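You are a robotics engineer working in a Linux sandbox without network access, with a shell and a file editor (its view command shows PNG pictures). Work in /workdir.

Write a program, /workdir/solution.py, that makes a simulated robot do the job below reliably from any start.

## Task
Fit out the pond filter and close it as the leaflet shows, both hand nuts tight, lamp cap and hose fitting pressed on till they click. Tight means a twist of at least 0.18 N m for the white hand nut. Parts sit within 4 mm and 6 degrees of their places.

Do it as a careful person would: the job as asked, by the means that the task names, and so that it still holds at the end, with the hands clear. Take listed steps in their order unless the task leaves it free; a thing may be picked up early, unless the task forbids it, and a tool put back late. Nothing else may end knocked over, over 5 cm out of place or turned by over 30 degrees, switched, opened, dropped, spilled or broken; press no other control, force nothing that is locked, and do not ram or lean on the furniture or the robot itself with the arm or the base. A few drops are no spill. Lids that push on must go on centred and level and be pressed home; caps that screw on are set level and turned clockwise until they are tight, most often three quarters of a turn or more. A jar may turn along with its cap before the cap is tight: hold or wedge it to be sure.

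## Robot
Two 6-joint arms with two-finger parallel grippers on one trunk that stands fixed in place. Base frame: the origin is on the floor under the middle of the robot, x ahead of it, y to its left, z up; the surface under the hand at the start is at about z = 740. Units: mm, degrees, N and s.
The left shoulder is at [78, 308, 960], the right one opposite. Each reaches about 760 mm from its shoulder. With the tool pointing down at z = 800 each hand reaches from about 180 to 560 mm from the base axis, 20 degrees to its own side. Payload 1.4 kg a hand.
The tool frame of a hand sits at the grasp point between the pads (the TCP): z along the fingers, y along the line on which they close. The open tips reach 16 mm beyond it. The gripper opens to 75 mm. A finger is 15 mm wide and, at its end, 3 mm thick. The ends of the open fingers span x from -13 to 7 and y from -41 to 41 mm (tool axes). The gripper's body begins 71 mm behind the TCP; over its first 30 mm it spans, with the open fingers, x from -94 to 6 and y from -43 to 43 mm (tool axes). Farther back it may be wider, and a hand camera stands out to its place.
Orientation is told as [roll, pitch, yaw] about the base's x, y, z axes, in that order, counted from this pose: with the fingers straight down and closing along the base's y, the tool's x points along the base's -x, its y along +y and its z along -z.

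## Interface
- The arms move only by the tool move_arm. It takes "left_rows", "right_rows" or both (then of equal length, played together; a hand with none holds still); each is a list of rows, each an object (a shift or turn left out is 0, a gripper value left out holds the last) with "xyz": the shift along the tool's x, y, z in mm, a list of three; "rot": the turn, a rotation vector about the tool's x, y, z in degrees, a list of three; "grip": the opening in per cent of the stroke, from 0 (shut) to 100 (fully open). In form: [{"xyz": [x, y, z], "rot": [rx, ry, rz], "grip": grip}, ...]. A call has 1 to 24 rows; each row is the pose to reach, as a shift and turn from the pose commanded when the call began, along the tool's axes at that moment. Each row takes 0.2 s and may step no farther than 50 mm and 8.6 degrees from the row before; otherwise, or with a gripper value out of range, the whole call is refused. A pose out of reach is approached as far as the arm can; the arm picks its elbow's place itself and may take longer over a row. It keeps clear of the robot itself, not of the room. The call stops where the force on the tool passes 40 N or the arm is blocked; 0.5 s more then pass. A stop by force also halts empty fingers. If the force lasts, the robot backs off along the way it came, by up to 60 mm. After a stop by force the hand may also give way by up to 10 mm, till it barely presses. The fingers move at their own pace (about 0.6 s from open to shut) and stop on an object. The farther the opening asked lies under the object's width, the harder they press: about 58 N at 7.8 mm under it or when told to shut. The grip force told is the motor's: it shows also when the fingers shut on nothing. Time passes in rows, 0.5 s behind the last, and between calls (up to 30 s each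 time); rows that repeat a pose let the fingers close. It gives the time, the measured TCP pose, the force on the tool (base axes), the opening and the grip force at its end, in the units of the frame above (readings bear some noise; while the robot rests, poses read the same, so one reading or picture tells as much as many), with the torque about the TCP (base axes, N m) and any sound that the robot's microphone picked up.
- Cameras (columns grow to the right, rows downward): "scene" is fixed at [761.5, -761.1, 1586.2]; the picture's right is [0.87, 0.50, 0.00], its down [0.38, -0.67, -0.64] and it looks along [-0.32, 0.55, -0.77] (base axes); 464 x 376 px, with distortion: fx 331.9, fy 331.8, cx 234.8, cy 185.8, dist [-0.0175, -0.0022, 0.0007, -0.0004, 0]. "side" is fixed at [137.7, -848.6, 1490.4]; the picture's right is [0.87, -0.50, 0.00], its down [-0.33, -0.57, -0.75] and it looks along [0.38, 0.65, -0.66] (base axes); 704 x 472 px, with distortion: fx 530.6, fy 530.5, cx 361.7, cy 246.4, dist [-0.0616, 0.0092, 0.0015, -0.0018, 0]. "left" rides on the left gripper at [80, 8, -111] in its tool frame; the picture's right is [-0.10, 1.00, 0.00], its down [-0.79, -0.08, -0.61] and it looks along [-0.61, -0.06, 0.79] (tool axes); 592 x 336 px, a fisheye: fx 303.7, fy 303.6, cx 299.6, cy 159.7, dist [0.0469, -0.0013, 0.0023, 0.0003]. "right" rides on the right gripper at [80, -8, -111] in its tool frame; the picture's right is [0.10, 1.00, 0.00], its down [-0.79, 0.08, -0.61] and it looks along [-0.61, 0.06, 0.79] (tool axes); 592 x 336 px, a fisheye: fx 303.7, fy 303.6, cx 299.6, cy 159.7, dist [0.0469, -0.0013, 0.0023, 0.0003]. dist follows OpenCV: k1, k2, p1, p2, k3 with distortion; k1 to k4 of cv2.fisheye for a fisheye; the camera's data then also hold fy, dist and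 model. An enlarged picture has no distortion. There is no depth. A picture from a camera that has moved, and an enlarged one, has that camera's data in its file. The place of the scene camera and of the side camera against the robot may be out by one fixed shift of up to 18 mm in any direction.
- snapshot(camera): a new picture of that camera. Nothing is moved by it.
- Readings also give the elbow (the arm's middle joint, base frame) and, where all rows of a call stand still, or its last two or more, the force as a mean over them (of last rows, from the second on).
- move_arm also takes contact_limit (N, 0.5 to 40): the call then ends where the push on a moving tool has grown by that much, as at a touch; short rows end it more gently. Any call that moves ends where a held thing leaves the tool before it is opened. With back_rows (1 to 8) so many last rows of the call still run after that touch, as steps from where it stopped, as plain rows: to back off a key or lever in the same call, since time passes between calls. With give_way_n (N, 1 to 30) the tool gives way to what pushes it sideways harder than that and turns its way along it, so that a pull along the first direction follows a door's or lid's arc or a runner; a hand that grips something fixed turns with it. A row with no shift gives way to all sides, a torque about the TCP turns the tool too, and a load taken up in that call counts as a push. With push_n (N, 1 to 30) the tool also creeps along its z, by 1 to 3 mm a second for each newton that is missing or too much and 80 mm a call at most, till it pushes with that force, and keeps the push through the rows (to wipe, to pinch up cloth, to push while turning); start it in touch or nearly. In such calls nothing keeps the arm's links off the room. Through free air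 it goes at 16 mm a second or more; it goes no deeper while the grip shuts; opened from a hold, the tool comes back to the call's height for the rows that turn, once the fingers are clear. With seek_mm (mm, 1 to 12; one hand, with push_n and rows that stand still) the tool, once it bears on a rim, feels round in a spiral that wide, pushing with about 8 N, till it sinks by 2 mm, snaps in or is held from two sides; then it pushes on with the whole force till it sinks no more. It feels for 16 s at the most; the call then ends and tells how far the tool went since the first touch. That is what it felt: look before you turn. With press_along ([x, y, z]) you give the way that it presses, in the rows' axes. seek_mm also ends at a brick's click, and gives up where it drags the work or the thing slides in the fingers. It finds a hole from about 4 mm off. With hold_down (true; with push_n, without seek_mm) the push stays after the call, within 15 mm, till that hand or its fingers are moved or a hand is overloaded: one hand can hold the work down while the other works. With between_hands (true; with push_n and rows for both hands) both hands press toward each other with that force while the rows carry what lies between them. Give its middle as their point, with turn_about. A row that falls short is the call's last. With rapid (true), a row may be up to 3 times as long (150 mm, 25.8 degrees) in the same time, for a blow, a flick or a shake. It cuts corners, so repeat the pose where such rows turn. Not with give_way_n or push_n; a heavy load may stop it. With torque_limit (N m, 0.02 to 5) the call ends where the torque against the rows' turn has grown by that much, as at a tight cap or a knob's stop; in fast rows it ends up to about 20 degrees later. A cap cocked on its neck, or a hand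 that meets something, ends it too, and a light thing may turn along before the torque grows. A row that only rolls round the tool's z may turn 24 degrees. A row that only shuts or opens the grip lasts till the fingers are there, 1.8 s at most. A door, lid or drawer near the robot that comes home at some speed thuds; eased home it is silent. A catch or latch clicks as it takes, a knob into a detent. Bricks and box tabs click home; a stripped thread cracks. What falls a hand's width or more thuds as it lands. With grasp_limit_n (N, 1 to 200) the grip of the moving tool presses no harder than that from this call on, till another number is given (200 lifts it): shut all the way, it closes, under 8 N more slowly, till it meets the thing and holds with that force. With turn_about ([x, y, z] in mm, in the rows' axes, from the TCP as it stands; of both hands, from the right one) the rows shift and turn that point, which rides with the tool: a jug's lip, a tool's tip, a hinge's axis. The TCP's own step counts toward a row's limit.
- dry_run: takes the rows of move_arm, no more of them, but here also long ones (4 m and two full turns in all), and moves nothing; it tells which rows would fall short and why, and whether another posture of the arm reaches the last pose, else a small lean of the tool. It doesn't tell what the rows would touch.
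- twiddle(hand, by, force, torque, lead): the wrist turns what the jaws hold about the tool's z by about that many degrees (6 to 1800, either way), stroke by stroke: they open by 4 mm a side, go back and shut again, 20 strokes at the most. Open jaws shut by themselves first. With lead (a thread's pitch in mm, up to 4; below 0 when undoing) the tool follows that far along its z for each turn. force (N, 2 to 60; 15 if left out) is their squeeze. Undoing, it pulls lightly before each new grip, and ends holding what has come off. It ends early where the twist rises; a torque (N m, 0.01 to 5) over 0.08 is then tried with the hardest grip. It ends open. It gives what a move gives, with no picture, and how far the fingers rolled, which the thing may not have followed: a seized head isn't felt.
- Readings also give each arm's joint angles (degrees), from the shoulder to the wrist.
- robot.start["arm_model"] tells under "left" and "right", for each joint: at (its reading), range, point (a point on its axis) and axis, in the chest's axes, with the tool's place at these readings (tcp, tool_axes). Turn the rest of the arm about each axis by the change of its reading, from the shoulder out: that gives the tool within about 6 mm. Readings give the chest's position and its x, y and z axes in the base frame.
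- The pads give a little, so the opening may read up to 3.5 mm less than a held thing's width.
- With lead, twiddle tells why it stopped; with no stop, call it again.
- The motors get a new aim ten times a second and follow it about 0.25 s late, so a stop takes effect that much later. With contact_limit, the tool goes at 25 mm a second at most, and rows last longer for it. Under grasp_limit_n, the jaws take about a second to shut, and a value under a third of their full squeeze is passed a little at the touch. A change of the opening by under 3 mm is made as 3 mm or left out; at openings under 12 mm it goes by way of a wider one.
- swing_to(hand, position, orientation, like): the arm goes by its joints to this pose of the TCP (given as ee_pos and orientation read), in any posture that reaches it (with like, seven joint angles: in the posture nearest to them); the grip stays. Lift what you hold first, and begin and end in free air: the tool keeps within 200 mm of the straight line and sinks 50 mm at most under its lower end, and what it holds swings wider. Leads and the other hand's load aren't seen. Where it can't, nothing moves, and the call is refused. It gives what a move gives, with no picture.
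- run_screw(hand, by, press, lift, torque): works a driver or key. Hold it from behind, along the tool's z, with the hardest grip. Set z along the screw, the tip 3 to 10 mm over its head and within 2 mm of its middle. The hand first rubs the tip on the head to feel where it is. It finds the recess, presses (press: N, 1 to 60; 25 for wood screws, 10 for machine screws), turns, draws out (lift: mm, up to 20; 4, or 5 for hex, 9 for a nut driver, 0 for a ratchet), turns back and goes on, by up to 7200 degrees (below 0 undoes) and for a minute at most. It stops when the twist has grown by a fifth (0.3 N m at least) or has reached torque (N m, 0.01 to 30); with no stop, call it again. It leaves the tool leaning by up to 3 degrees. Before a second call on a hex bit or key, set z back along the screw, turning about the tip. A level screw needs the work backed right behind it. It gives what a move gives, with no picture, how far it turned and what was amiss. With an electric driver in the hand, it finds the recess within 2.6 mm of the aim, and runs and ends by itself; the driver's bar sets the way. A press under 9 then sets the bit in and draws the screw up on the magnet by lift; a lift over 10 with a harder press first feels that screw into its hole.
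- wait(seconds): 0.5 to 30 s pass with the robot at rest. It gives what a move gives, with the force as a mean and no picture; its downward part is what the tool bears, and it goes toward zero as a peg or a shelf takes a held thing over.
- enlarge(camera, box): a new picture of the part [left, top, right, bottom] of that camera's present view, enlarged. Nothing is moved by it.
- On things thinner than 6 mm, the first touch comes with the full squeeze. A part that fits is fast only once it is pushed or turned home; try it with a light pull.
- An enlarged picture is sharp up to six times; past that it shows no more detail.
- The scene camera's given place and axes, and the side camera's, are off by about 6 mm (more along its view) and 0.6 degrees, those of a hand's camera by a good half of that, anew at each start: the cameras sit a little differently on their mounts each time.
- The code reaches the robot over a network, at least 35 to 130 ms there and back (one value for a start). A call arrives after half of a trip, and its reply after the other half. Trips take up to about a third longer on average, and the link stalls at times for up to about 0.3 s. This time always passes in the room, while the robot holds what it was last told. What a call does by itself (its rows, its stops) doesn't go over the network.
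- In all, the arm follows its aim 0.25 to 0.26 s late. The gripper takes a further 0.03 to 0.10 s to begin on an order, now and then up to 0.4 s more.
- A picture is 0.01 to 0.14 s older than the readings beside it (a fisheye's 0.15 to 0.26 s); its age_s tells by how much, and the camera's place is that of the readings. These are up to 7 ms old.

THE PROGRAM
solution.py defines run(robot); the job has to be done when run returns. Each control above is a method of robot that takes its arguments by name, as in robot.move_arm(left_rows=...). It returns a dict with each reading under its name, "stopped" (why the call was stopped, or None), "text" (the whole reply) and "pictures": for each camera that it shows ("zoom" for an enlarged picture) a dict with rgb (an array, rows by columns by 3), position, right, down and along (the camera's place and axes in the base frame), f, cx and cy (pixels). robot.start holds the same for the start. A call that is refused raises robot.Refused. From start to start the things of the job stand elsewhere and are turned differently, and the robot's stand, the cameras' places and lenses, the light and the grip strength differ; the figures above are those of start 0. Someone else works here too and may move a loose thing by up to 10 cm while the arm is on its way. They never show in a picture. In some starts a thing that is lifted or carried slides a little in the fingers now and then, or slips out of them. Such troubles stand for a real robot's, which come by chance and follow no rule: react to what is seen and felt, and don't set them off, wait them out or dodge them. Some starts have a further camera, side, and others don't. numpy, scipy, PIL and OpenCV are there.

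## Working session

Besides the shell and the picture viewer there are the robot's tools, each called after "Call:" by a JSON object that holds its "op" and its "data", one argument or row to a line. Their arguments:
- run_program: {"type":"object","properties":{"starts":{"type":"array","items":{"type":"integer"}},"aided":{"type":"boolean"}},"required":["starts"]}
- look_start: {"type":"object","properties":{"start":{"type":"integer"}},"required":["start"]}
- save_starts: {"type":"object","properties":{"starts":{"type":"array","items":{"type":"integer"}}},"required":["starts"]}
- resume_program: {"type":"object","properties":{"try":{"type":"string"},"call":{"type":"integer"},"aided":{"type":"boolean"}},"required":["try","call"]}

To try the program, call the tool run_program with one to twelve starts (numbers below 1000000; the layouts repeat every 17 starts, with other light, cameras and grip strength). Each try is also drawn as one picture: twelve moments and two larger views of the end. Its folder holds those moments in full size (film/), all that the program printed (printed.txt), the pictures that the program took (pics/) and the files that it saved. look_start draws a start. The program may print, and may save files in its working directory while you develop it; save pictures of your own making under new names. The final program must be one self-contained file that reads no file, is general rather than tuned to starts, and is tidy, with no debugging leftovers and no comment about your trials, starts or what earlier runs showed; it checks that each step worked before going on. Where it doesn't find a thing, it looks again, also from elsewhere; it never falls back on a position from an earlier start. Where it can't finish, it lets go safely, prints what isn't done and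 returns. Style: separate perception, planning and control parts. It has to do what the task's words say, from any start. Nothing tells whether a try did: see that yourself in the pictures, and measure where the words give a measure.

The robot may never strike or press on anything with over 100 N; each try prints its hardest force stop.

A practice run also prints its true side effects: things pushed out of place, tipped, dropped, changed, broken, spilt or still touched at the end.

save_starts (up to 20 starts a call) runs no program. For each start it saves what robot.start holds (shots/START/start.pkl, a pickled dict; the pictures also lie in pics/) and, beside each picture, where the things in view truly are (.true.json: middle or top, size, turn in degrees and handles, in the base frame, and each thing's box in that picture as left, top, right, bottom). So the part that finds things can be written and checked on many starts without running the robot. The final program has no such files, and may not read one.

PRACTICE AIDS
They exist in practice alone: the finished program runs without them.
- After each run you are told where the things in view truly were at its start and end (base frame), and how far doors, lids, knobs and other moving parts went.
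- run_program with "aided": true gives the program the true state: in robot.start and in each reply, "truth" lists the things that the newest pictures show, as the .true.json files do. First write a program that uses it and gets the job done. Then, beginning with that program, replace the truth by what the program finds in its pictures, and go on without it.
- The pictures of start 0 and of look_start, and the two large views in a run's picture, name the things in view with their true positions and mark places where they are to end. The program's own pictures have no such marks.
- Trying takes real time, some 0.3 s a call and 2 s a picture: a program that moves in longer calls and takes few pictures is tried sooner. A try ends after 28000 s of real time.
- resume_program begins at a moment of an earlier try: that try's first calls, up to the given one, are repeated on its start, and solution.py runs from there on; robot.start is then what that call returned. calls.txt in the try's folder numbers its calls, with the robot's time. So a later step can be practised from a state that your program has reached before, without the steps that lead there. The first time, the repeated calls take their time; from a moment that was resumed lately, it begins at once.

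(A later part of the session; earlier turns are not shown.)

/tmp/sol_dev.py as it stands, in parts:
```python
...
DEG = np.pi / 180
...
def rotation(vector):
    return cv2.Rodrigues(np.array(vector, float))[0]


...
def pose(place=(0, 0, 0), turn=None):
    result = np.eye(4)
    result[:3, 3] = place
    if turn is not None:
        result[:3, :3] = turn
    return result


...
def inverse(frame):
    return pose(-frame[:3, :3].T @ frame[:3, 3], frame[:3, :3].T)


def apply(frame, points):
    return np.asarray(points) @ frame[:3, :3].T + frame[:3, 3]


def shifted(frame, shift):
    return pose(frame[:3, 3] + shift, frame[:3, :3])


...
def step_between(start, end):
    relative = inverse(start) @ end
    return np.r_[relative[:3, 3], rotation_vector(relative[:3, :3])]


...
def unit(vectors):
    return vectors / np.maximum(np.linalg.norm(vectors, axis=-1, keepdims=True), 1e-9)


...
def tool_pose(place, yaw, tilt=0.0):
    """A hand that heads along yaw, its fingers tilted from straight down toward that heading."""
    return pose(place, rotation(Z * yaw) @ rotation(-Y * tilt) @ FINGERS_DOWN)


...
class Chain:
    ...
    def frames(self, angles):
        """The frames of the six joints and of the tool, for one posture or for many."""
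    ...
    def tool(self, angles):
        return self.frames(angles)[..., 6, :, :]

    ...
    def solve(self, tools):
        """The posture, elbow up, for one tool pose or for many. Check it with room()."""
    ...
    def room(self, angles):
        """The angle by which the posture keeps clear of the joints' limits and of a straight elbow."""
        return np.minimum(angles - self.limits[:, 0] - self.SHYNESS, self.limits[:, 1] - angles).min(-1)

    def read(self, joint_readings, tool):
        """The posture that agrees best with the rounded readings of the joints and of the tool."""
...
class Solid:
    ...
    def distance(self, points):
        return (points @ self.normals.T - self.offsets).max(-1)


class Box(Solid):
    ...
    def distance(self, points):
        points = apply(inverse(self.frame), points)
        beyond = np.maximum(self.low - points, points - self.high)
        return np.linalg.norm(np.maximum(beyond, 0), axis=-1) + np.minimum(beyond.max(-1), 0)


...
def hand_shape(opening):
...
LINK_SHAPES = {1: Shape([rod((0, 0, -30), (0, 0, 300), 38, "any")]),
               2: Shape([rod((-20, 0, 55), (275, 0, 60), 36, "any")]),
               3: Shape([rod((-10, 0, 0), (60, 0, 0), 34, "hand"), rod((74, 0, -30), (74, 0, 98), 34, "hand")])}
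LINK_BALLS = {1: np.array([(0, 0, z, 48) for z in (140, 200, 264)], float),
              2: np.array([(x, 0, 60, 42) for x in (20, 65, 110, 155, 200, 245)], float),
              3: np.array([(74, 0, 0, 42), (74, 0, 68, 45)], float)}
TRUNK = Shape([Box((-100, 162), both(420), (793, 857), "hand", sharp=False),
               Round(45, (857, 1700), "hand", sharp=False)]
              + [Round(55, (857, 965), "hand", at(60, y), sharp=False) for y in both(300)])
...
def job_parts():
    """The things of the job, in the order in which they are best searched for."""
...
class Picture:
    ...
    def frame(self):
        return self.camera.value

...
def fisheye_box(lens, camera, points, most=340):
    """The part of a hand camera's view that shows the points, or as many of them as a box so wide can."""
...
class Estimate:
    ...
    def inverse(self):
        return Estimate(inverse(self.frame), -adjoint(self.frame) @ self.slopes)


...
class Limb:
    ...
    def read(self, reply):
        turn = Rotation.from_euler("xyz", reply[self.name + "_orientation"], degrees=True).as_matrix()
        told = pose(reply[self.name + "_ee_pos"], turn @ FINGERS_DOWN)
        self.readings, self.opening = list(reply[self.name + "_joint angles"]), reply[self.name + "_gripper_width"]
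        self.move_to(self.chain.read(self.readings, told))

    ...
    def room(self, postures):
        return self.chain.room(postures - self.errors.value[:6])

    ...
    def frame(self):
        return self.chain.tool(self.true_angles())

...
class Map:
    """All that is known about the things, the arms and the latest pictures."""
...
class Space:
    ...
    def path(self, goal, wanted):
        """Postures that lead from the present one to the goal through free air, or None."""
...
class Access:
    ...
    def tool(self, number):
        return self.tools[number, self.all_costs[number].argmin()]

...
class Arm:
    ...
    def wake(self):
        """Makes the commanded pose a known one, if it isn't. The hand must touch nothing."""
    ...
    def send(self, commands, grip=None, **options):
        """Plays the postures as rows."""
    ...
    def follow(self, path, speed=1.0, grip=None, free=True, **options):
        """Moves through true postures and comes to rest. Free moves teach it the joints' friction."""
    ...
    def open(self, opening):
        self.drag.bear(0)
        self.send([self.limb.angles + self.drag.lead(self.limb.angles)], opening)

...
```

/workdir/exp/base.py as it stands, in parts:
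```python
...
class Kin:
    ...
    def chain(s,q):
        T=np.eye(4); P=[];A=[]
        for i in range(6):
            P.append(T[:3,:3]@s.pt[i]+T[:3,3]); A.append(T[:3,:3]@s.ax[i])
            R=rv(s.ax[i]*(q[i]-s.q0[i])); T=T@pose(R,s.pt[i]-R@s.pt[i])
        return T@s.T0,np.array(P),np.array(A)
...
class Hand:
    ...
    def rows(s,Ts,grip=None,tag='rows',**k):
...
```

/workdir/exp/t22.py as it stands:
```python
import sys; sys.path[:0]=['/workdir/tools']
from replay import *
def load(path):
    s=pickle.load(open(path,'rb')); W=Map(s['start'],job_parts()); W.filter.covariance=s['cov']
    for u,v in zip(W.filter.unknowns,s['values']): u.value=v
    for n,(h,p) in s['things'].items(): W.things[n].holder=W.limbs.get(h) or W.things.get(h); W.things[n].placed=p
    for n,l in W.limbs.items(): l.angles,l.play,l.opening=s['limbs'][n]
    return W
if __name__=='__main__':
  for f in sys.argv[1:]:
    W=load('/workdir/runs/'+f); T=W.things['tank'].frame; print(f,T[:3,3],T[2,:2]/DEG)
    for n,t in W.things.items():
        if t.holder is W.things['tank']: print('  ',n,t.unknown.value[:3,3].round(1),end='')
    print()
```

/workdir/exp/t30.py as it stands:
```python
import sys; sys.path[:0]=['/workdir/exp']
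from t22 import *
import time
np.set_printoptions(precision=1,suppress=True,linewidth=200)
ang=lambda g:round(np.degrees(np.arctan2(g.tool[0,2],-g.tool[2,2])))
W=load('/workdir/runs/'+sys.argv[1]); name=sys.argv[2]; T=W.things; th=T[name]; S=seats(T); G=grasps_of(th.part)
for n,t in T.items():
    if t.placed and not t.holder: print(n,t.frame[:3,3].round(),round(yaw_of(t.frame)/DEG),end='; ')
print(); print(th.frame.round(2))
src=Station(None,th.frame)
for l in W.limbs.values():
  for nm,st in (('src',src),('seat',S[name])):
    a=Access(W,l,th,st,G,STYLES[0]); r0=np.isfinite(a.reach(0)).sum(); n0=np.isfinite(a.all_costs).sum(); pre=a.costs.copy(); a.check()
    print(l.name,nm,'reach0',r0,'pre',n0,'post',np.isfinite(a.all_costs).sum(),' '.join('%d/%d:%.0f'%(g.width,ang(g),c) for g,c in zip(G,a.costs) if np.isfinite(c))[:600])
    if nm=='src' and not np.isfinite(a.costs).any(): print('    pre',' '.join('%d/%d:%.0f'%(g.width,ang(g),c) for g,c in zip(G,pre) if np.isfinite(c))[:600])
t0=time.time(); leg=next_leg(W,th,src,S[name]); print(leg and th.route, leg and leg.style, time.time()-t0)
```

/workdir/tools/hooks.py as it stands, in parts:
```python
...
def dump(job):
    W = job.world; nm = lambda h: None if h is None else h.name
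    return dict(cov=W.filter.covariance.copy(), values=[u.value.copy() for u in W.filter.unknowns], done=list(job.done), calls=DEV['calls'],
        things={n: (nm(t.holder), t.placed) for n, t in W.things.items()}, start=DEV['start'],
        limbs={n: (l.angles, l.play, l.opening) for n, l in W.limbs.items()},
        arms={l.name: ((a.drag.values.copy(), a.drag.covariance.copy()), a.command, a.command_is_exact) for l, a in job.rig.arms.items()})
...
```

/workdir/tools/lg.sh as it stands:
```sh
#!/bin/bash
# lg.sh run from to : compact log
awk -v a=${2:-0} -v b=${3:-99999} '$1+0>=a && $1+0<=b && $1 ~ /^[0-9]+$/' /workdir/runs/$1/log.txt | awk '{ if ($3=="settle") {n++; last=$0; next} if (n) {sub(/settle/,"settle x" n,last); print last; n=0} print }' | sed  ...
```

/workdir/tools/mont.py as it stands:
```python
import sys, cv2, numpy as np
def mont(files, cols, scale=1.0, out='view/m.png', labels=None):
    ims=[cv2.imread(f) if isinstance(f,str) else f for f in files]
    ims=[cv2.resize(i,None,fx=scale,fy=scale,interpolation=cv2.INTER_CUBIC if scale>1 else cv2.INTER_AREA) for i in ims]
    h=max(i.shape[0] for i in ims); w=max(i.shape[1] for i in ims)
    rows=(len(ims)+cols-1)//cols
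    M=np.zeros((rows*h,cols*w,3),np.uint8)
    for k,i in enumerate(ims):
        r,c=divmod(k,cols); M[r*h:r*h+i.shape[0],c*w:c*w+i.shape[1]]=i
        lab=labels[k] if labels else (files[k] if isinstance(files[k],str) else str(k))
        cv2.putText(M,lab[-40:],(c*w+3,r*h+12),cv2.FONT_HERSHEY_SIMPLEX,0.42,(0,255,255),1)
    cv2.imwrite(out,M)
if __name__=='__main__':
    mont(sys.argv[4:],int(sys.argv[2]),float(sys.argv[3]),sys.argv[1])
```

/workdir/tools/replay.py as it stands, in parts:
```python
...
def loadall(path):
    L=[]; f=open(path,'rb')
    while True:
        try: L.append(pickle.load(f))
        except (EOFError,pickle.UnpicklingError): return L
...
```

```bash
cd /workdir; cat > exp/t43.py <<'E'
import sys; sys.path[:0]=['/workdir/tools','/workdir/exp']
from t22 import *
np.set_printoptions(precision=1,suppress=True,linewidth=220)
for run,n,side in (('029_start22',553,'right'),('030_start27',1164,'right'),('032_start44',1028,'right'),('032_start44',1034,'right'),('032_start48',953,'left'),('032_start48',956,'left')):
    R=loadall(f'runs/{run}/replies.pkl'); W=Map(R[0][2],job_parts()); l=W.limbs[side]; l.read(R[n][2]); fr=l.chain.frames(l.angles); F=fr[6]
    H=hand_shape(round(l.opening)); P=np.vstack([H.cloud,H.corners]); d=TRUNK.distance(apply(F,P)); print(run,n,F[:3,3],F[:3,0],F[:3,2],'hand-trunk',d.min().round(1),P[d.argmin()],apply(F,P[d.argmin()]),end=' ')
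    for k,B in LINK_BALLS.items():
        d=TRUNK.distance(apply(fr[k],B[:,:3]))-B[:,3]; print('L',k,d.min().round(),end=' ')
    d=LINK_SHAPES[1].distance(apply(inverse(fr[1])@F,P)); print('hand-upper',d.min().round(1),P[d.argmin()],apply(F,P[d.argmin()]))
E
python exp/t43.py; tools/lg.sh 032_start48 925 1100 170 | grep -v "track [lr] \(lid\|tank\)" | grep -v "settle x[12] " | head -70
```

```text
029_start22 553 [213.2 165.1 771. ] [-0.7 -0.7 -0.1] [ 0.   0.1 -1. ] hand-trunk 4.1 [ 102.  -22. -100.] [155.7  67.7 861.1] L 1 59.0 L 2 80.0 L 3 72.0 hand-upper 167.1 [ 102.  -22. -138.] [154.8  64.3 898.9]
030_start27 1164 [226.4 139.2 767.2] [-0.9  0.5  0. ] [-0.   0.1 -1. ] hand-trunk 11.9 [  68.  -22. -100.] [157.9 147.6 868.9] L 1 63.0 L 2 107.0 L 3 86.0 hand-upper 209.3 [ -44.  -29. -200.] [252.4  78.8 963.3]
032_start44 1028 [ 230.7 -241.2  913.7] [-1.   0.1 -0.2] [ 0.2  0.2 -1. ] hand-trunk 22.8 [ 102.  -22. -100.] [ 111.3 -275.2  987.7] L 1 77.0 L 2 177.0 L 3 131.0 hand-upper 7.9 [ 102.  -22. -100.] [ 111.3 -275.2  987.7]
032_start44 1034 [ 192.3 -404.1  848.1] [-0.9  0.3 -0.2] [ 0.3  0.2 -0.9] hand-trunk 15.8 [  7.  -22.6 -16. ] [ 176.2 -426.8  854.5] L 1 86.0 L 2 151.0 L 3 114.0 hand-upper 23.1 [ 102.   22. -100.] [  74.7 -378.2  928. ]
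032_start48 953 [ 244.3 -175.1  806.1] [ 0.6  0.8 -0.2] [-0.1 -0.2 -1. ] hand-trunk 11.1 [-75.  -45.3 -50. ] [ 168.1 -202.4  866.3] L 1 59.0 L 2 72.0 L 3 97.0 hand-upper 185.9 [ -29.5  -25.1 -200. ] [ 220.7 -154.4 1007.4]
032_start48 956 [ 245.7 -162.8  782.9] [ 0.6  0.8 -0.1] [-0.  -0.1 -1. ] hand-trunk -5.1 [-94.  -47.5 -60. ] [ 156.4 -207.   851.9] L 1 59.0 L 2 73.0 L 3 75.0 hand-upper 187.0 [ -29.5  -25.1 -200. ] [ 218.2 -153.6  984.6]
 927 1888 settle x3 [-0.9 2.2 -0.1 0.8 0.5 -0.1]
 928 1890 dropped 11 3.84
 930 1894 press 4.0 [ 0. 0.4 7.4 -60. 50. 10. ] [389.6 -77.1 881.3]
 931 1895 seated 0.88
 932 1895 track r lamp sup 0.92 mer 0.92 n 34 [0. 0.1 0. ] [ 0.1 -0. -0. ]
 933 1895 track l lamp sup 0.61 mer 0.61 n 29 [-0.6 -1.2 0.4] [-0.6 0.3 -0. ]
 933 1895 inspect lamp [0.5 1.2 1.5] [ 0.4 -0.4 0. ] sd [0.4 0.5 0.2] [0.2 0.2 0.7] grip [-0.2 0.1 0.4 0.2 0.4 -0. ]
 937 1902 track r lamp sup 0.98 mer 0.98 n 50 [0.1 0.2 0.3] [ 0.2 -0.1 0. ]
 938 1902 track l lamp sup 0.99 mer 0.99 n 47 [-0.6 -0.4 0.5] [-1.1 1. -0. ]
 938 1902 left lamp [1.1 0.9 2.3] [ 0.4 -1.7 0. ] sd [0.6 0.7 0.4] [0.3 0.3 1.3] grip 
 938 1902 == BEGIN hose fitting cpu 121
 938 1902 leg ([('left', ([274., 208., 761.]), 5), ('left', ([351., 70., 853.]), 67), ('left', ([386., 104., 848.]), 0)], (28.7)) Style(reserve=0.6, gap=4, swivel=0.26179
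 942 1927 track l hose fitting sup 0.08 mer 0.03 n 272 [-3. -5.7 -3. ] [ 0.4 0.2 -0.9]
 942 1927 trouble the hose fitting is not where it was
 946 1936 review [] [] [(0.39), (0.82), (0.25), (0.34), (0.26), (0.25)] [[ -0.1 -0.9 0.5 246.5]
 946 1936 leg ([('left', ([393., 429., 761.]), 5), ('left', ([351., 70., 853.]), 67), ('left', ([386., 104., 848.]), 0)], (27.3)) Style(reserve=1, gap=5, swivel=0)
 950 1953 track l hose fitting sup 0.82 mer 0.82 n 256 [-0.1 5.1 -7.2] [0.2 0.8 0.1]
 952 1956 track l hose fitting sup 0.81 mer 0.81 n 266 [-2. 0. -2.7] [ 0.3 0.5 -0.2]
 954 1957 track l hose fitting sup 0.77 mer 0.77 n 260 [0.3 1.7 0.6] [-0. -0.4 0.2]
 962 1965 settle x9 [ 0.9 -7. -9. -1.3 0.4 0.1]
 962 1965 trouble the fingers don't get to the hose fitting
 967 1976 review [] [] [(0.76), (0.48), (0.46), (0.41), (0.28), (0.22)] [[ -0.2 -0.5 0.8 229. ]
 967 1976 leg ([('left', ([416., 389., 761.]), 5), ('left', ([353., -44., 853.]), 75), ('left', ([386., 104., 848.]), 7)], (29.6)) Style(reserve=1, gap=5, swivel=0)
 970 1985 track l hose fitting sup 0.75 mer 0.75 n 271 [-2.3 3.2 -9.1] [-0.4 0.7 -0.3]
 972 1987 track l hose fitting sup 0.82 mer 0.82 n 270 [-0.8 -1.5 1.1] [-0.4 0.2 -0.2]
 980 2001 settle x9 [-0.7 0.1 -2.1 -0.4 0.8 -0.2]
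 982 2004 track l hose fitting sup 0.01 mer 0.00 n 71 [0.5 0.5 0.9] [-0.1 -0.1 0.1]
 982 2004 trouble the hose fitting is not where it was
 987 2013 review [] [] [(0.78), (0.42), (0.29), (0.27), (0.25), (0.25)] [[ -0.1 -0.8 0.6 234.3]
 987 2013 leg ([('left', ([431., 299., 761.]), 5), ('left', ([350., 126., 853.]), 67), ('left', ([385., 104., 848.]), 0)], (34.5)) Style(reserve=1, gap=5, swivel=0)
 990 2022 track l hose fitting sup 0.64 mer 0.64 n 274 [-0.5 3.9 -7.7] [-0.4 0.4 -0.2]
 992 2024 track l hose fitting sup 0.75 mer 0.75 n 275 [-1.7 -1.8 0.1] [-0.2 0.1 -0.3]
1009 2052 settle x17 [-0.5 0.5 -0.7 0.3 -0.2 0. ]
1010 2054 shut 20.0 23
1014 2066 track l hose fitting sup 0.67 mer 0.22 n 158 [-2. -0. -6.9] [-0.2 -0. 0. ]
1014 2066 inspect hose fitting [-58.3 -2.1 -18.6] [-0.1 2.5 -0.2] sd [2.5 1.8 2.8] [0.8 1.1 0.8] grip [-0.4 0. 1.5 0. 0.6 0. ]
1014 2066 trouble the hose fitting can't be seen in the hand
1016 2067 relocate [0.2 0.2 0.2 0.2 0.2 0.2 0.2 0.1 0.1 0.2 0.2 0.1 0.1 0.1 0.1 0.2 0.2 0.1 0.1 0.1 0.1 0.2 0.2 0.1 0.1 0.2 0.2 0.2 0.1 0.2 0.2 0.2 0.1] [-2. -0. -6.9 -0.
1028 2098 review [] [] [(0.8), (0.26), (0.35), (0.31), (0.29), (0.24)] [[ 0. -1. -0.2 226.7]
1028 2098 leg ([('right', ([350., 127., 853.]), 90), ('left', ([385., 104., 848.]), 7)], (24.9)) Style(reserve=1, gap=5, swivel=0)
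1034 2118 track r hose fitting sup 0.81 mer 0.81 n 411 [ 0.6 1.2 -1.3] [ 0.4 -0.8 0. ]
1036 2120 track r hose fitting sup 0.83 mer 0.83 n 412 [ 0.4 0.2 -0.1] [ 0.1 -0.5 0. ]
1038 2123 track r hose fitting sup 0.75 mer 0.75 n 405 [0.6 1. 0.1] [-0.1 -0.4 0.1]
1040 2126 settle x3 [-0.4 0.7 -0.7 0. -0.3 -0.3]
1041 2128 shut 19.7 23
1046 2146 track r hose fitting sup 0.38 mer 0.16 n 251 [-1.2 0.1 -0.4] [0.1 1.3 0. ]
1047 2146 track l hose fitting sup 0.76 mer 0.76 n 195 [ 0.1 -5.8 1.1] [-0.9 1.2 -0.6]
1047 2146 inspect hose fitting [ 3.1 -0.3 36.2] [-0.2 -1.6 -0.4] sd [0.3 0.4 0.3] [0.2 0.2 0.7] grip [-2.4 -1.1 3.1 0.1 0.9 -1.2]
1051 2154 press 2.0 [ 0.1 0.1 4. -40. 20. -60. ] [344.6 123.3 880.8]
1052 2155 seated 2.5
1056 2159 track r hose fitting sup 0.78 mer 0.78 n 130 [ 0.2 2.3 -2.1] [-0.4 -1.1 0.1]
1057 2159 track l hose fitting sup 0.83 mer 0.83 n 200 WIDE [-2.2 -5.5 1.2] [ 0.2 1.7 -0. ]
1057 2159 left hose fitting [ 0.4 0.7 -0.7] [-0.2 -0.5 0.3] sd [0.4 0.4 0.4] [0.3 0.2 4.6] grip 
1057 2159 leg ([('left', ([386., 104., 848.]), 7)], (8.7)) Style(reserve=1, gap=5, swivel=0)
1063 2176 track l hose fitting sup 0.79 mer 0.79 n 241 [1.4 4.7 1.1] [ 0.5 -0.4 0.1]
1065 2178 track l hose fitting sup 0.80 mer 0.80 n 243 [ 0.4 2.2 -1.7] [ 0.5 -0. 0.1]
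1073 2194 settle x9 [-2.5 1.9 -1.7 -0. 0. 0.1]
1075 2197 track l hose fitting sup 0.77 mer 0.77 n 229 [1.2 3. 2. ] [ 0.5 -0. 0.2]
1082 2209 settle x8 [-0.6 0.4 -0.9 -0.6 -0.7 0.5]
1083 2210 shut 20.0 23
1088 2224 track l hose fitting sup 0.89 mer 0.89 n 189 [ 0.3 -0. 0.5] [-0.1 -0.7 0. ]
1089 2224 track r hose fitting sup 0.79 mer 0.79 n 137 [ 0.2 0.6 -0.4] [-0.1 0.1 -0. ]
1089 2224 inspect hose fitting [-0.4 1.4 36.2] [0. 0.9 0.3] sd [0.2 0.2 0.2] [0.2 0.1 0.7] grip [ 1.1 0. 1.5 -0.4 -2. -0. ]
1090 2227 trouble the hose fitting is caught on the way down
1091 2228 leg ([('left', ([350., 127., 853.]), 10), ('left', ([385., 105., 848.]), 7)], (19.3)) Style(reserve=1, gap=5, swivel=0)
1095 2240 track l hose fitting sup 0.85 mer 0.85 n 188 [ 0. -0.2 -0.1] [-0.1 -0.1 0. ]
1096 2240 track r hose fitting sup 0.85 mer 0.85 n 99 [ 0.2 0.1 -0.1] [ 0. 0.1 -0. ]
1096 2240 inspect hose fitting [ 2.2 -6.6 45.9] [-1.5 -0.1 0.3] sd [0.2 0.2 0.2] [0.1 0.1 0.7] grip [-0.1 -0. 0.1 0.1 -0.1 0. ]
```

```bash
cd /workdir; cat > exp/s_dry.py <<'E'
import re
limb=job.world.limbs['right']; arm=job.rig.arms[limb]; rng=np.random.default_rng(0); out=[]
arm.wake()
for opening in (45,):
  arm.send([limb.chain.solve(tool_pose((360,-200,930),0.3,0.1))]*3,opening); arm.send([arm.command]*3,opening)
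  origin=limb.chain.tool(arm.command)
  while len(out)<420:
    kind=len(out)%7
    if kind<5:
        p=np.array([330,rng.uniform(-450,120),rng.uniform(760,800)]); way=-X*8.0
    else:
        p=np.array([380,rng.uniform(-400,-150),rng.uniform(850,1050)]); way=-X*10.0
    outward=np.arctan2(*(p-(80,0,0)-limb.chain.base)[1::-1])
    T0=tool_pose(p,outward+rng.uniform(-115,115)*DEG,rng.uniform(-20,25)*DEG)@pose(turn=rotation(X*rng.uniform(-20,20)*DEG))
    tools=np.array([shifted(T0,way*k) for k in range(23)]); Q=limb.chain.solve(tools); ok=np.cumprod(limb.chain.room(Q)>1*DEG).sum()
    if ok<12: continue
    tools=[shifted(T0,90*Z)]+list(tools[:ok]); rows=[]
    for t in tools:
        s=step_between(origin,t); rows.append({'xyz':s[:3].tolist(),'rot':(s[3:]/DEG).tolist()})
    try: r=robot._robot.dry_run(right_rows=rows); text=r['text']
    except robot.Refused as e: text='REFUSED '+str(e)
    out.append((np.array(tools),text,opening))
    if len(out)<5: print(text[:500])
pickle.dump(out,open('dry.pkl','wb'))
E
echo '{"script":"/workdir/exp/s_dry.py"}' > dev.json
```

```text
(no output)
```

Call:
{"op": "run_program", "data": {
  "starts": [42]
}}

```text
start 42: the program ran to its end; ended at 54 s after 423 calls; force stops 0; side effects: none; picture: runs/034_start42/film.png
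truly, at the start (base frame, mm): filter tank middle [523.0, 46.0, 804.0], turned 93.0 degrees; yellow divider middle [305.0, 106.0, 792.0], turned -23.0 degrees; white divider middle [345.0, 89.0, 792.0], turned -23.0 degrees; grey standpipe middle [362.0, 379.0, 784.0], turned -32.0 degrees; orange cartridge middle [446.0, 320.0, 786.0], turned -163.0 degrees; purple cartridge middle [364.0, 258.0, 786.0], turned 41.0 degrees; blue filter pad middle [549.0, 368.0, 787.0], turned 173.0 degrees; red filter pad middle [305.0, 435.0, 787.0], turned -86.0 degrees; green filter pad middle [612.0, 245.0, 787.0], turned -98.0 degrees; black filter brush middle [424.0, 464.0, 786.0], turned -51.0 degrees; black filter brush middle [623.0, 369.0, 786.0], turned -175.0 degrees; black filter brush middle [687.0, 426.0, 786.0], turned 156.0 degrees; green filter lid middle [401.0, -300.0, 755.0], turned 2.0 degrees; ultraviolet lamp middle [282.0, -4.0, 801.0], turned -113.0 degrees; white hand nut middle [469.0, -159.0, 749.0], turned 16.0 degrees; white hand nut middle [619.0, -419.0, 749.0], turned -166.0 degrees
truly, at the end (base frame, mm): filter tank middle [523.0, 46.0, 804.0], turned 93.0 degrees; yellow divider middle [305.0, 106.0, 792.0], turned -23.0 degrees; white divider middle [345.0, 89.0, 792.0], turned -23.0 degrees; grey standpipe middle [362.0, 379.0, 784.0], turned -32.0 degrees; orange cartridge middle [446.0, 320.0, 786.0], turned -163.0 degrees; purple cartridge middle [364.0, 258.0, 786.0], turned 41.0 degrees; blue filter pad middle [549.0, 368.0, 787.0], turned 173.0 degrees; red filter pad middle [305.0, 435.0, 787.0], turned -86.0 degrees; green filter pad middle [612.0, 245.0, 787.0], turned -98.0 degrees; black filter brush middle [424.0, 464.0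, 786.0], turned -51.0 degrees; black filter brush middle [623.0, 369.0, 786.0], turned -175.0 degrees; black filter brush middle [687.0, 426.0, 786.0], turned 156.0 degrees; green filter lid middle [401.0, -300.0, 755.0], turned 2.0 degrees; ultraviolet lamp middle [282.0, -4.0, 801.0], turned -113.0 degrees; white hand nut middle [469.0, -159.0, 749.0], turned 16.0 degrees; white hand nut middle [619.0, -419.0, 749.0], turned -166.0 degrees
right hand would fall short: row 21, 22, 23, 24 (row 21: the arm would meet the robot's body; short by 9.0 mm and 0.0 degrees; no clear posture reaches the last pose from here)
right hand would fall short: row 11, 12, 13, 14, 15, 16, 17, 18, 19, 20, 21, 22, 23, 24 (row 11: the arm would meet the robot's body; short by 4.0 mm and 0.0 degrees; no clear posture reaches the last pose from here)
right hand would fall short: row 9, 10, 11, 12, 13, 14, 15, 16, 17, 18, 19, 20, 21, 22, 23, 24 (row 9: the arm would meet the robot's body; short by 6.0 mm and 0.0 degrees; no clear posture reaches the last pose from here)
right hand would fall short: row 22, 23, 24 (row 22: the arm would meet the robot's body; short by 4.0 mm and 0.0 degrees; no clear posture reaches the last pose from here)
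done 0 calls 3 cpu 2
```

```bash
cd /workdir; echo '{}' > dev.json; cat > exp/t44.py <<'E'
import sys,re; sys.path[:0]=['/workdir/tools','/workdir/exp']
from t22 import *
np.set_printoptions(precision=1,suppress=True,linewidth=220)
D=pickle.load(open('runs/034_start42/dry.pkl','rb')); W=load('runs/032_start42/state_572.pkl'); l=W.limbs['right']
hits=[]; free=[]
for tools,text,op in D:
    m=re.search(r"\(row (\d+): ([^;]*); short by ([\d.]+) mm and ([\d.]+)",text)
    if not m: free.append(tools[-1]); continue
    k=int(m[1])-1
    if 'body' not in m[2] or k<2: continue
    way=unit(tools[2][:3,3]-tools[1][:3,3]); hits.append((shifted(tools[k],-way*float(m[3])),float(m[3]),float(m[4])))
print(len(hits),len(free)); pickle.dump((hits,free),open('/tmp/hits.pkl','wb'))
if __name__=='__main__':
  H=hand_shape(45); P=np.vstack([H.cloud,H.corners]); rows=[]
  for F,s,a in hits:
    fr=l.chain.frames(l.chain.solve(F)); pts=apply(F,P); ds=[x.distance(pts) for x in (TRUNK.solids[0],TRUNK.solids[3],TRUNK.solids[2],TRUNK.solids[1])]+[LINK_SHAPES[1].distance(apply(inverse(fr[1]),pts))]
    b=int(np.argmin([d.min() for d in ds])); i=ds[b].argmin(); rows.append((b,tuple(P[i].round()),ds[b][i],pts[i],s,a))
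  import collections
  G=collections.defaultdict(list)
  for b,p,d,w,s,a in rows: G[(b,tuple(np.round(np.array([p[0],abs(p[1]),p[2]])/12)*12))].append((d,*w))
  for k,v in sorted(G.items()):
    v=np.array(v)
    if len(v)>1: print(k[0],np.array(k[1]),len(v),'d',np.percentile(v[:,0],[0,25,50,75,100]),'at',v[:,1:].min(0),v[:,1:].max(0))
E
python exp/t44.py
```

```text
318 44
0 [-96.  48. -96.] 17 d [-8.4 -4.5 -2.6 -0.   0.8] at [ 153.6 -395.   811.2] [162.8 195.1 856.3]
0 [-96.  48. -72.] 16 d [-1.7  0.2  0.7  1.2  6.7] at [ 157.5 -426.7  800.9] [164.1 164.4 852.2]
0 [-96.  48. -60.] 24 d [1.  1.7 2.4 3.3 7.7] at [ 162.9 -420.4  808.2] [165.8 116.1 864.5]
0 [-72.  48. -48.] 8 d [ 2.   5.1  5.5  6.5 11.6] at [ 163.2 -333.7  849.6] [173.6  28.3 862.2]
0 [-48.  36. -36.] 2 d [5.1 6.  6.9 7.8 8.7] at [ 167.1 -158.1  847. ] [ 170.7 -125.9  854.4]
0 [-48.  48. -60.] 3 d [ 7.2  7.9  8.6  9.5 10.4] at [ 166.3 -429.5  835.6] [ 169.  -422.   839.8]
0 [-24.  48. -60.] 2 d [ 3.9  5.7  7.5  9.4 11.2] at [ 165.9 -421.9  832.4] [ 173.1 -416.1  854.2]
0 [-12.  24.  12.] 5 d [3.2 3.4 4.3 4.5 9.1] at [ 165.2 -314.6  849.5] [ 171.1 -157.9  859.8]
0 [ 0. 24. 12.] 3 d [1.9 2.7 3.6 3.7 3.9] at [ 163.1 -345.   850.6] [ 165.9 -255.   858.5]
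0 [ 12.  24. -60.] 2 d [12.7 13.  13.3 13.5 13.8] at [ 150.4 -432.7  857.8] [ 170.4 -430.5  860.2]
0 [ 12.  24. -36.] 3 d [2.5 4.  5.6 6.2 6.7] at [ 164.5 -418.8  800.6] [ 168.7 -401.6  805. ]
0 [12. 24.  0.] 16 d [1.3 1.6 2.1 2.9 9.4] at [ 162.7 -420.5  788.6] [171.3  24.1 859.3]
0 [12. 24. 12.] 6 d [1.3 1.7 1.9 2.6 3.5] at [ 162.3 -405.   789.5] [ 164.7 -190.9  857.9]
0 [ 12.  36. -36.] 5 d [2.1 2.2 3.  3.4 7.2] at [ 164.1 -420.1  799.9] [169.2 -97.2 813.1]
0 [ 12.  36. -12.] 8 d [1.3 1.6 2.5 3.8 5.2] at [ 162.1 -350.6  788.1] [165.7  62.1 861.3]
0 [ 12.  48. -96.] 3 d [-7.8 -6.3 -4.9 -3.4 -2. ] at [ 154.2 -393.3  838.1] [160.   93.3 850.7]
0 [ 12.  48. -72.] 35 d [-2.4 -1.5 -1.  -0.2  1.9] at [ 159.6 -415.6  825.1] [163.9 133.4 856.3]
0 [ 12.  48. -60.] 55 d [-1.5 -0.3  0.6  2.1 10.1] at [ 160.5 -424.   809.3] [172.1  69.4 859.7]
0 [ 12.  48. -48.] 8 d [1.4 2.2 2.7 3.6 5.5] at [ 163.4 -423.   822.3] [167.5 -46.2 855.1]
0 [ 72.  24. -96.] 2 d [-1.6 -1.6 -1.6 -1.5 -1.5] at [ 111.7 -185.9  855.4] [ 116.1 -180.   855.5]
0 [  96.   12. -120.] 11 d [-3.1  0.   1.2  2.6  4.4] at [ 158.9 -405.4  848.8] [166.2 139.9 858.2]
0 [  96.   12. -108.] 3 d [-7.2 -5.  -2.9 -2.6 -2.3] at [ 154.8 -321.   845.2] [159.7  31.6 849.3]
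0 [  96.   24. -144.] 9 d [-7.  -6.6 -4.8 -1.2  4.3] at [ 152.9 -245.4  834.9] [159.   51.  861.3]
0 [ 96.  24. -96.] 40 d [-16.4 -10.6  -7.   -4.9   1. ] at [  87.7 -421.   835.6] [157.  118.6 856.5]
2 [  96.    0. -108.] 3 d [-12.7 -12.1 -11.5  -5.9  -0.2] at [ 102.  -304.6  877.2] [ 107.8 -273.1  900.5]
2 [  96.   12. -108.] 2 d [-16.  -15.9 -15.7 -15.5 -15.3] at [  97.8 -297.1  878.8] [  98.9 -287.9  893.7]
2 [  96.   24. -144.] 2 d [-7.2 -4.6 -1.9  0.7  3.3] at [ 102.8 -321.4  896.3] [ 114.1 -278.3  956.8]
2 [ 96.  24. -96.] 6 d [-18.8  -4.4  -3.   -0.3   0.9] at [  86.  -330.   862.9] [ 106.3 -250.9  965.4]
4 [ 12.  36. -36.] 2 d [6.1 6.5 6.8 7.1 7.5] at [ 123.3 -291.9  963.9] [ 129.9 -284.   978.1]
4 [  96.   24. -144.] 2 d [-3.1 -2.9 -2.6 -2.3 -2.1] at [  99.6 -335.3  936.1] [ 108.9 -277.7  948.5]
```

```bash
cd /workdir; tools/lg.sh 032_start46 1041 1100 200 | head -30; python exp/t30.py 032_start46/state_1072.pkl "hose fitting" | cut -c1-400; python exp/t31.py 032_start46/state_1072.pkl "hose fitting" src 14 | cut -c1-260;  python tools/mont.py view/m.png 4 0.55 $(ls runs/032_start46/ov/10[4-7]*.jpg | head -9 | tail -7) runs/032_start46/film/11*.png; sed -n '/^def job_parts/,$p;/^class Part/,/^def /p' src/c_things.py | head -120
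```

```text
1041 2024 track l tank sup 0.99 mer 0.99 n 259 [-0. -0. -0.] [-0. 0. -0.]
1041 2024 track l lid sup 0.89 mer 0.89 n 641 [-0.4 0.1 0.2] [-0.1 -0. 0. ]
1041 2024 track l lamp sup 0.84 mer 0.84 n 41 [-0.1 -0.1 -0.6] [-0.9 0.2 -0. ]
1041 2024 left lamp [0.1 0.9 1.8] [ 0.5 -0.8 -0.3] sd [0.6 1. 0.4] [0.4 0.3 1.3] grip 
1041 2024 == BEGIN hose fitting cpu 124
1041 2024 leg ([('left', ([422., -42., 852.]), 52), ('left', ([452., 172., 847.]), 15)], (26.0)) Style(reserve=0.6, gap=4, swivel=-0.5235987755982988)
1046 2050 track l hose fitting sup 0.08 mer 0.01 n 273 [-0.1 -0.5 -1.4] [ 0.5 0.2 -0. ]
1046 2050 trouble the hose fitting is not where it was
1053 2068 review [] [(0.05)] [(0.28), (0.32), (0.1), (0.3), (0.09)] [[ 0.1 -0.9 -0.3 582.9]
1066 2099 review [] [(0.05)] [(0.53), (0.21), (0.24), (0.17), (0.11), (0.16)] [[ 0. -1. -0.2 576.9]
1070 2130 review [] [] [(0.32), (0.57), (0.24), (0.24), (0.13), (0.18)] [[ 0.1 -0.9 -0.3 580.2]
table [537.  94. 740.] -1; tank [454.  76. 738.] -89; leaflet [687.  82. 740.] -1; rack [277.  90. 740.] 16; lamp cap [ 687. -355.  740.] 0; hose fitting [585.  -9. 760.] -70; 
[[  0.1  -0.9  -0.3 584.6]
 [ -0.2  -0.3   0.9  -9.4]
 [ -1.   -0.   -0.2 760.3]
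 [  0.    0.    0.    1. ]]
left src reach0 263 pre 6 post 0 
    pre 23/-68:4 23/-60:5 23/-53:6 34/-68:4 34/-60:4 34/-53:5
left seat reach0 669 pre 633 post 185 23/-45:15 23/-38:10 23/-30:6 23/-23:4 23/-15:2 23/-7:1 23/0:0 23/7:0 23/15:1 23/23:3 23/30:6 23/38:9 23/45:13 23/53:17 23/-53:20 23/-45:14 23/-38:10 23/-30:6 23/-23:4 23/-15:2 23/-7:1 23/0:0 23/7:0 23/15:1 23/23:3 23/30:6 23/38:9 23/45:13 23/53:17
right src reach0 295 pre 2 post 0 
    pre 20/150:7 20/158:9
right seat reach0 214 pre 201 post 40 23/38:9 23/45:13 23/53:17 23/60:23 23/68:29 23/38:9 23/45:13 23/53:17 23/60:23 23/68:29
None None 21.0493483543396
   lid [ -0.4  -0.7 109.4]   blue pad [-43.9   2.1  10.9]   red pad [-11.2  -0.2   9.8]   green pad [19.7  1.  11. ]   orange cartridge [ 83.4 -46.   10.5]   purple cartridge [83.9 45.1  9. ]   yellow divider [-64.   -1.    9.5]   white divider [41.5  0.9  9.4
left 23 -68 lean 35 head -70 [-23.  66. -34.  32. -24.  41.] 1.9 [('table', [2.6, 13.8, 25.1, 36.3, 40.0]), ('tank', [-17.6, -17.7, -17.5, -18.7, -10.6]), ('lid', [-12.1, -12.6, -16.9, -11.9, -15.9]), ('blue pad', [4.5, 11.9, 15.7, 21.4, 29.2]), ('red pad', [5
left 34 -68 lean 35 head -70 [-25.  72. -46.  38. -24.  39.] 2.0 [('table', [4.0, 15.3, 26.5, 37.8, 40.0]), ('tank', [-16.8, -16.7, -16.6, -16.6, -8.8]), ('lid', [-5.5, -9.4, -12.6, -13.4, -14.4]), ('blue pad', [-11.5, -10.8, -2.0, 8.6, 18.6]), ('green pad', [
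left 34 -60 lean 42 head -70 [-24.  66. -31.  23. -29.  38.] 2.7 [('table', [3.9, 15.1, 26.4, 37.6, 40.0]), ('tank', [-15.1, -15.0, -16.2, -14.9, -14.8]), ('lid', [-7.1, -9.3, -14.9, -10.7, -12.0]), ('blue pad', [-6.7, -6.4, -6.2, -4.7, 3.2]), ('green pad', [-
left 23 -60 lean 42 head -70 [-22.  62. -22.  19. -30.  40.] 2.7 [('table', [2.1, 13.3, 24.6, 35.8, 40.0]), ('tank', [-19.2, -19.3, -19.3, -19.4, -19.5]), ('lid', [-10.9, -17.5, -13.1, -12.6, -13.9]), ('blue pad', [-0.2, 6.8, 13.2, 19.1, 22.0]), ('red pad', [-
left 34 -53 lean 50 head -70 [-22.  63. -20.   9. -34.  35.] 3.7 [('table', [4.0, 15.2, 26.5, 37.7, 40.0]), ('tank', [-14.8, -14.8, -14.9, -14.0, -13.9]), ('lid', [-7.5, -12.8, -9.0, -18.2, -11.3]), ('blue pad', [-4.2, -4.0, -3.8, -3.5, -3.3]), ('green pad', [
left 23 -53 lean 50 head -70 [-20.  60. -13.   6. -36.  37.] 3.8 [('table', [1.7, 13.0, 24.2, 35.5, 40.0]), ('tank', [-18.8, -18.7, -18.7, -18.6, -18.5]), ('lid', [-16.2, -13.6, -12.1, -16.2, -12.7]), ('blue pad', [-1.1, 4.2, 6.9, 14.7, 20.3]), ('red pad', [-1
right 20 150 lean 53 head -216 [  19.   70.  -35.   34.   49. -101.] 4.9 [('table', [2.8, 14.0, 25.3, 36.5, 40.0]), ('tank', [-13.3, -16.7, -12.1, -9.6, -4.6]), ('lid', [-17.9, -15.5, -12.4, -8.8, -8.4])]
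right 20 158 lean 59 head -210 [  17.   77.  -47.   45.   57. -106.] 6.5 [('table', [2.5, 13.7, 25.0, 36.2, 40.0]), ('tank', [-15.1, -15.7, -13.9, -4.6, -3.3]), ('lid', [-17.1, -11.9, -13.8, -7.5, -4.0])]
class Part:
    """A kind of thing. Its symmetry is the number of turns about its z that leave it the same (0: any)."""

    def __init__(self, shape, symmetry=1, holds=(), squeeze=40, weight=0.4, yaws=None):
        self.weight = weight
        self.shape, self.symmetry, self.holds, self.squeeze, self.yaws = shape, symmetry, holds, squeeze, yaws
        self.twins = np.array([upright((0, 0, 0), yaw) for yaw in np.arange(0, 360, 360 / (symmetry or 24)) * DEG])

    @property
    def rest_numbers(self):
        """Which of its shape's rests it may be found in."""
        return range(len(self.shape.rests) if self.holds else 1)

    def has_heading(self, frame):
        return self.symmetry > 0 or abs(frame[2, 2]) < 0.9

    def distinct_yaws(self, rest, step=10):
        if self.yaws is not None or not self.has_heading(rest):
            return np.zeros(1) if self.yaws is None else self.yaws
        return np.arange(0, 360 / (self.symmetry if abs(rest[2, 2]) > 0.9 else 1), step) * DEG


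def on_axis(*rows):
def job_parts():
    """The things of the job, in the order in which they are best searched for."""
    across = 90 * DEG
    tab = [Hold(upright((0, 0, 85), across), 10, 0), Hold(pose((0, 0, 85)), 40, 1.5)]
    edge = [Hold(upright((0, y, 78), across), 4, abs(y) / 25) for y in (-30, 0, 30)]
    handle = [Hold(upright((x, 0, 19), yaw), 15, abs(x) / 12) for x in (-18, 0, 18) for yaw in (0, np.pi)]
    cage = on_axis((82, 16, 0), (52, 42, 1.5))
    ends = [Hold(pose((0, 0, 24), rotation(X * across)), 48, 2, 4.5)]
    brush = Part(brush_shape(), 0, on_axis((83, 15, 0)))
    nut = Part(nut_shape(), 8, [Hold(upright((0, 0, z), yaw * DEG), 30, cost + yaw / 30)
                                for z, cost in ((15.5, 0), (18, 0.7)) for yaw in (0, 22.5)])
    return {"table": Part(table_shape()), "tank": Part(tank_shape()), "lid": Part(lid_shape(), 1, handle, 58, 2.2),
            "leaflet": Part(leaflet_shape(), yaws=np.arange(-25, 26, 5) * DEG),
            **{colour + " pad": Part(pad_shape(colour), 2, tab) for colour in ("blue", "red", "green")},
            **{colour + " cartridge": Part(cartridge_shape(colour), 0, cage) for colour in ("orange", "purple")},
            "rack": Part(rack_shape()), "yellow divider": Part(divider_shape("yellow", (6, 42)), 2, edge),
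            "white divider": Part(divider_shape("white", (44, 80)), 2, edge),
            "lamp": Part(lamp_shape(), 0, on_axis((104.5, 24, 0))),
            "brush 1": brush, "brush 2": brush, "brush 3": brush,
            "standpipe": Part(standpipe_shape(), 0, on_axis((78, 30, 0), (55, 30, 1), (33, 30, 1), (10, 30, 1))),
            "lamp cap": Part(cap_shape(), 0, on_axis((20, 40, 0), (13, 40, 0.5))),
            "hose fitting": Part(fitting_shape(), 0, on_axis((33, 23, 0), (39, 23, 0, 4.5), (15, 34, 1), (4, 20, 1)) + ends),
            "nut 1": nut, "nut 2": nut}


IN_RACK = {"yellow divider": (-22, 0, 7.7), "white divider": (22, 0, 7.7), "lamp": (0, -110, 7.7)}
```

View /workdir/view/m.png

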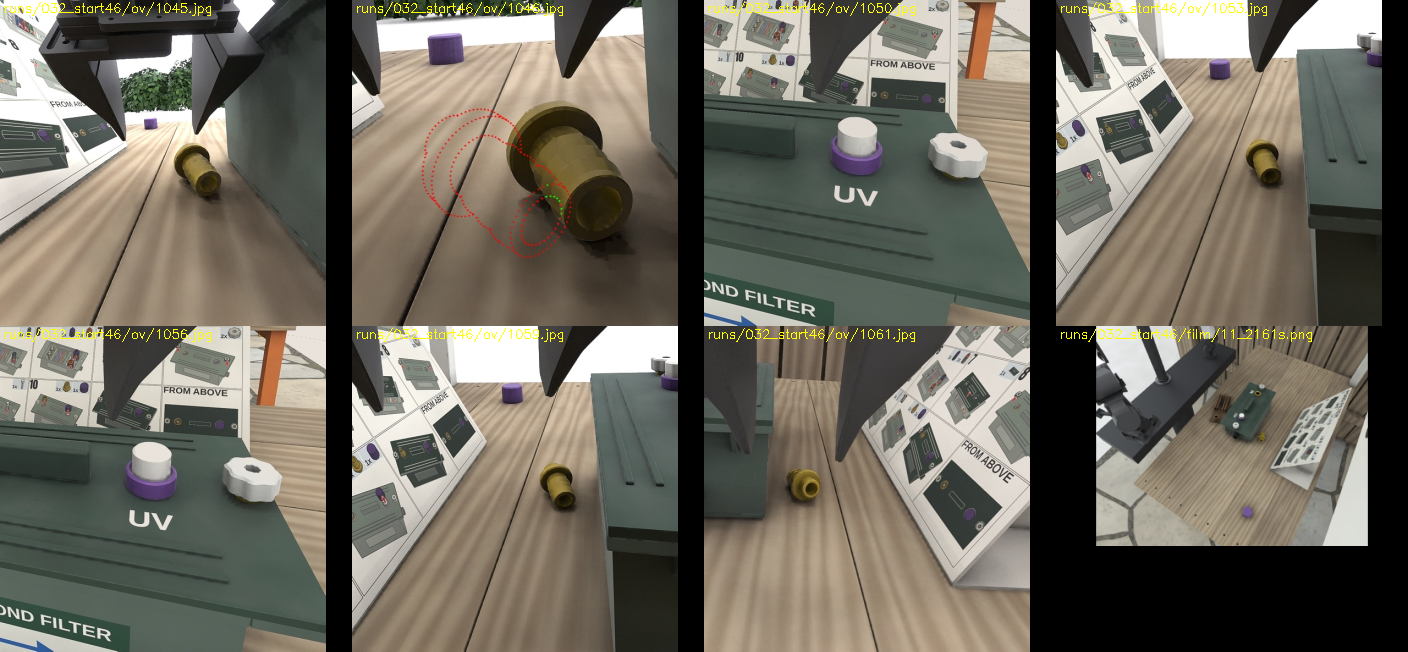

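```bash
cd /workdir; cat > exp/s_roll.py <<'E'
limb=job.world.limbs['right']
def show(r):
    for t in r.get('truth',[]) if isinstance(r.get('truth'),list) else [r.get('truth')]:
        if 'fitting' in str(t): return str(t)[:260]
print('start',show(robot.start))
places={'46':(600,0,750),'44':(264,-193,750),'48':(246,-170,750)}
p=np.array(places[os.getcwd().split('start')[-1]],float); pts=p+np.array([(x,y,z) for x in (-60,60) for y in (-60,60) for z in (0,30)])
q=limb.chain.solve(tool_pose((520,-170,980),60*DEG,25*DEG) if p[0]>500 else tool_pose((300,-280,980),100*DEG,0))
job.rig.arms[limb].wake(); job.rig.arms[limb].follow([q])
for w in (0,5,10,30,30,60,120,240,480,900):
    while w>0: robot.wait(seconds=min(30,w)); w-=30
    r=robot.enlarge(camera='right',box=fisheye_box(job.rig.lenses[limb],limb.frame@limb.mount.value,pts)); print(r['time_s'],show(r))
E
echo '{"script":"/workdir/exp/s_roll.py"}' > dev.json
```

```text
(no output)
```

Call:
{"op": "run_program", "data": {
  "starts": [46,44],
  "aided": true
}}

```text
start 46: the program ran to its end; ended at 6 s after 3 calls; force stops 0; side effects: none; picture: runs/035_start46/film.png
truly, at the start (base frame, mm): filter tank middle [454.0, 83.0, 804.0], turned -88.0 degrees; yellow divider middle [255.0, 87.0, 792.0], turned 17.0 degrees; white divider middle [297.0, 100.0, 792.0], turned 17.0 degrees; grey standpipe middle [366.0, 632.0, 784.0], turned -160.0 degrees; orange cartridge middle [503.0, 309.0, 786.0], turned 138.0 degrees; purple cartridge middle [435.0, 483.0, 786.0], turned -92.0 degrees; blue filter pad middle [592.0, 511.0, 787.0], turned -33.0 degrees; red filter pad middle [304.0, 318.0, 787.0], turned 57.0 degrees; green filter pad middle [619.0, 159.0, 787.0], turned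 -10.0 degrees; black filter brush middle [617.0, 321.0, 786.0], turned -99.0 degrees; black filter brush middle [268.0, 423.0, 786.0], turned -105.0 degrees; black filter brush middle [302.0, 525.0, 786.0], turned -109.0 degrees; green filter lid middle [453.0, -192.0, 755.0], turned -6.0 degrees; ultraviolet lamp middle [308.0, -12.0, 801.0], turned -73.0 degrees; white hand nut middle [216.0, -320.0, 749.0], turned 74.0 degrees; white hand nut middle [475.0, -404.0, 749.0], turned -115.0 degrees
truly, at the end (base frame, mm): filter tank middle [454.0, 83.0, 804.0], turned -88.0 degrees; yellow divider middle [255.0, 87.0, 792.0], turned 17.0 degrees; white divider middle [297.0, 100.0, 792.0], turned 17.0 degrees; grey standpipe middle [366.0, 632.0, 784.0], turned -160.0 degrees; orange cartridge middle [503.0, 309.0, 786.0], turned 138.0 degrees; purple cartridge middle [435.0, 483.0, 786.0], turned -92.0 degrees; blue filter pad middle [592.0, 511.0, 787.0], turned -33.0 degrees; red filter pad middle [304.0, 318.0, 787.0], turned 57.0 degrees; green filter pad middle [619.0, 159.0, 787.0], turned -10.0 degrees; black filter brush middle [617.0, 321.0, 786.0], turned -99.0 degrees; black filter brush middle [268.0, 423.0, 786.0], turned -105.0 degrees; black filter brush middle [302.0, 525.0, 786.0], turned -109.0 degrees; green filter lid middle [453.0, -192.0, 755.0], turned -6.0 degrees; ultraviolet lamp middle [308.0, -12.0, 801.0], turned -73.0 degrees; white hand nut middle [216.0, -320.0, 749.0], turned 74.0 degrees; white hand nut middle [475.0, -404.0, 749.0], turned -115.0 degrees
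start None
2726, in run
    if 'script' in config: globals().update(job=job, robot=robot); exec(open(config['script']).read(), globals())
                                                                   ~~~~^^^^^^^^^^^^^^^^^^^^^^^^^^^^^^^^^^^^^^^^^^
  File "<string>", line 12, in <module>
KeyError: 'time_s'

done 0 calls 3 cpu 0

start 44: the program ran to its end; ended at 6 s after 3 calls; force stops 0; side effects: none; picture: runs/035_start44/film.png
truly, at the start (base frame, mm): filter tank middle [410.0, -86.0, 804.0], turned -91.0 degrees; yellow divider middle [236.0, -8.0, 792.0], turned -3.0 degrees; white divider middle [280.0, -10.0, 792.0], turned -3.0 degrees; grey standpipe middle [595.0, 189.0, 784.0], turned 157.0 degrees; orange cartridge middle [206.0, 366.0, 786.0], turned 56.0 degrees; purple cartridge middle [415.0, 375.0, 786.0], turned 169.0 degrees; blue filter pad middle [541.0, 327.0, 787.0], turned 48.0 degrees; red filter pad middle [561.0, 45.0, 787.0], turned -171.0 degrees; green filter pad middle [479.0, 192.0, 787.0], turned -106.0 degrees; black filter brush middle [575.0, -184.0, 786.0], turned -165.0 degrees; black filter brush middle [336.0, 259.0, 786.0], turned -172.0 degrees; black filter brush middle [308.0, 167.0, 786.0], turned 174.0 degrees; green filter lid middle [435.0, -363.0, 755.0], turned 2.0 degrees; ultraviolet lamp middle [250.0, -119.0, 801.0], turned -93.0 degrees; white hand nut middle [309.0, -590.0, 749.0], turned -2.0 degrees; white hand nut middle [288.0, -532.0, 749.0], turned 115.0 degrees
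truly, at the end (base frame, mm): filter tank middle [410.0, -86.0, 804.0], turned -91.0 degrees; yellow divider middle [236.0, -8.0, 792.0], turned -3.0 degrees; white divider middle [280.0, -10.0, 792.0], turned -3.0 degrees; grey standpipe middle [595.0, 189.0, 784.0], turned 157.0 degrees; orange cartridge middle [206.0, 366.0, 786.0], turned 56.0 degrees; purple cartridge middle [415.0, 375.0, 786.0], turned 169.0 degrees; blue filter pad middle [541.0, 327.0, 787.0], turned 48.0 degrees; red filter pad middle [561.0, 45.0, 787.0], turned -171.0 degrees; green filter pad middle [479.0, 192.0, 787.0], turned -106.0 degrees; black filter brush middle [575.0, -184.0, 786.0], turned -165.0 degrees; black filter brush middle [336.0, 259.0, 786.0], turned -172.0 degrees; black filter brush middle [308.0, 167.0, 786.0], turned 174.0 degrees; green filter lid middle [435.0, -363.0, 755.0], turned 2.0 degrees; ultraviolet lamp middle [250.0, -119.0, 801.0], turned -93.0 degrees; white hand nut middle [309.0, -590.0, 749.0], turned -2.0 degrees; white hand nut middle [288.0, -532.0, 749.0], turned 115.0 degrees
start None
2726, in run
    if 'script' in config: globals().update(job=job, robot=robot); exec(open(config['script']).read(), globals())
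                                                                   ~~~~^^^^^^^^^^^^^^^^^^^^^^^^^^^^^^^^^^^^^^^^^^
  File "<string>", line 12, in <module>
KeyError: 'time_s'

done 0 calls 3 cpu 0
```

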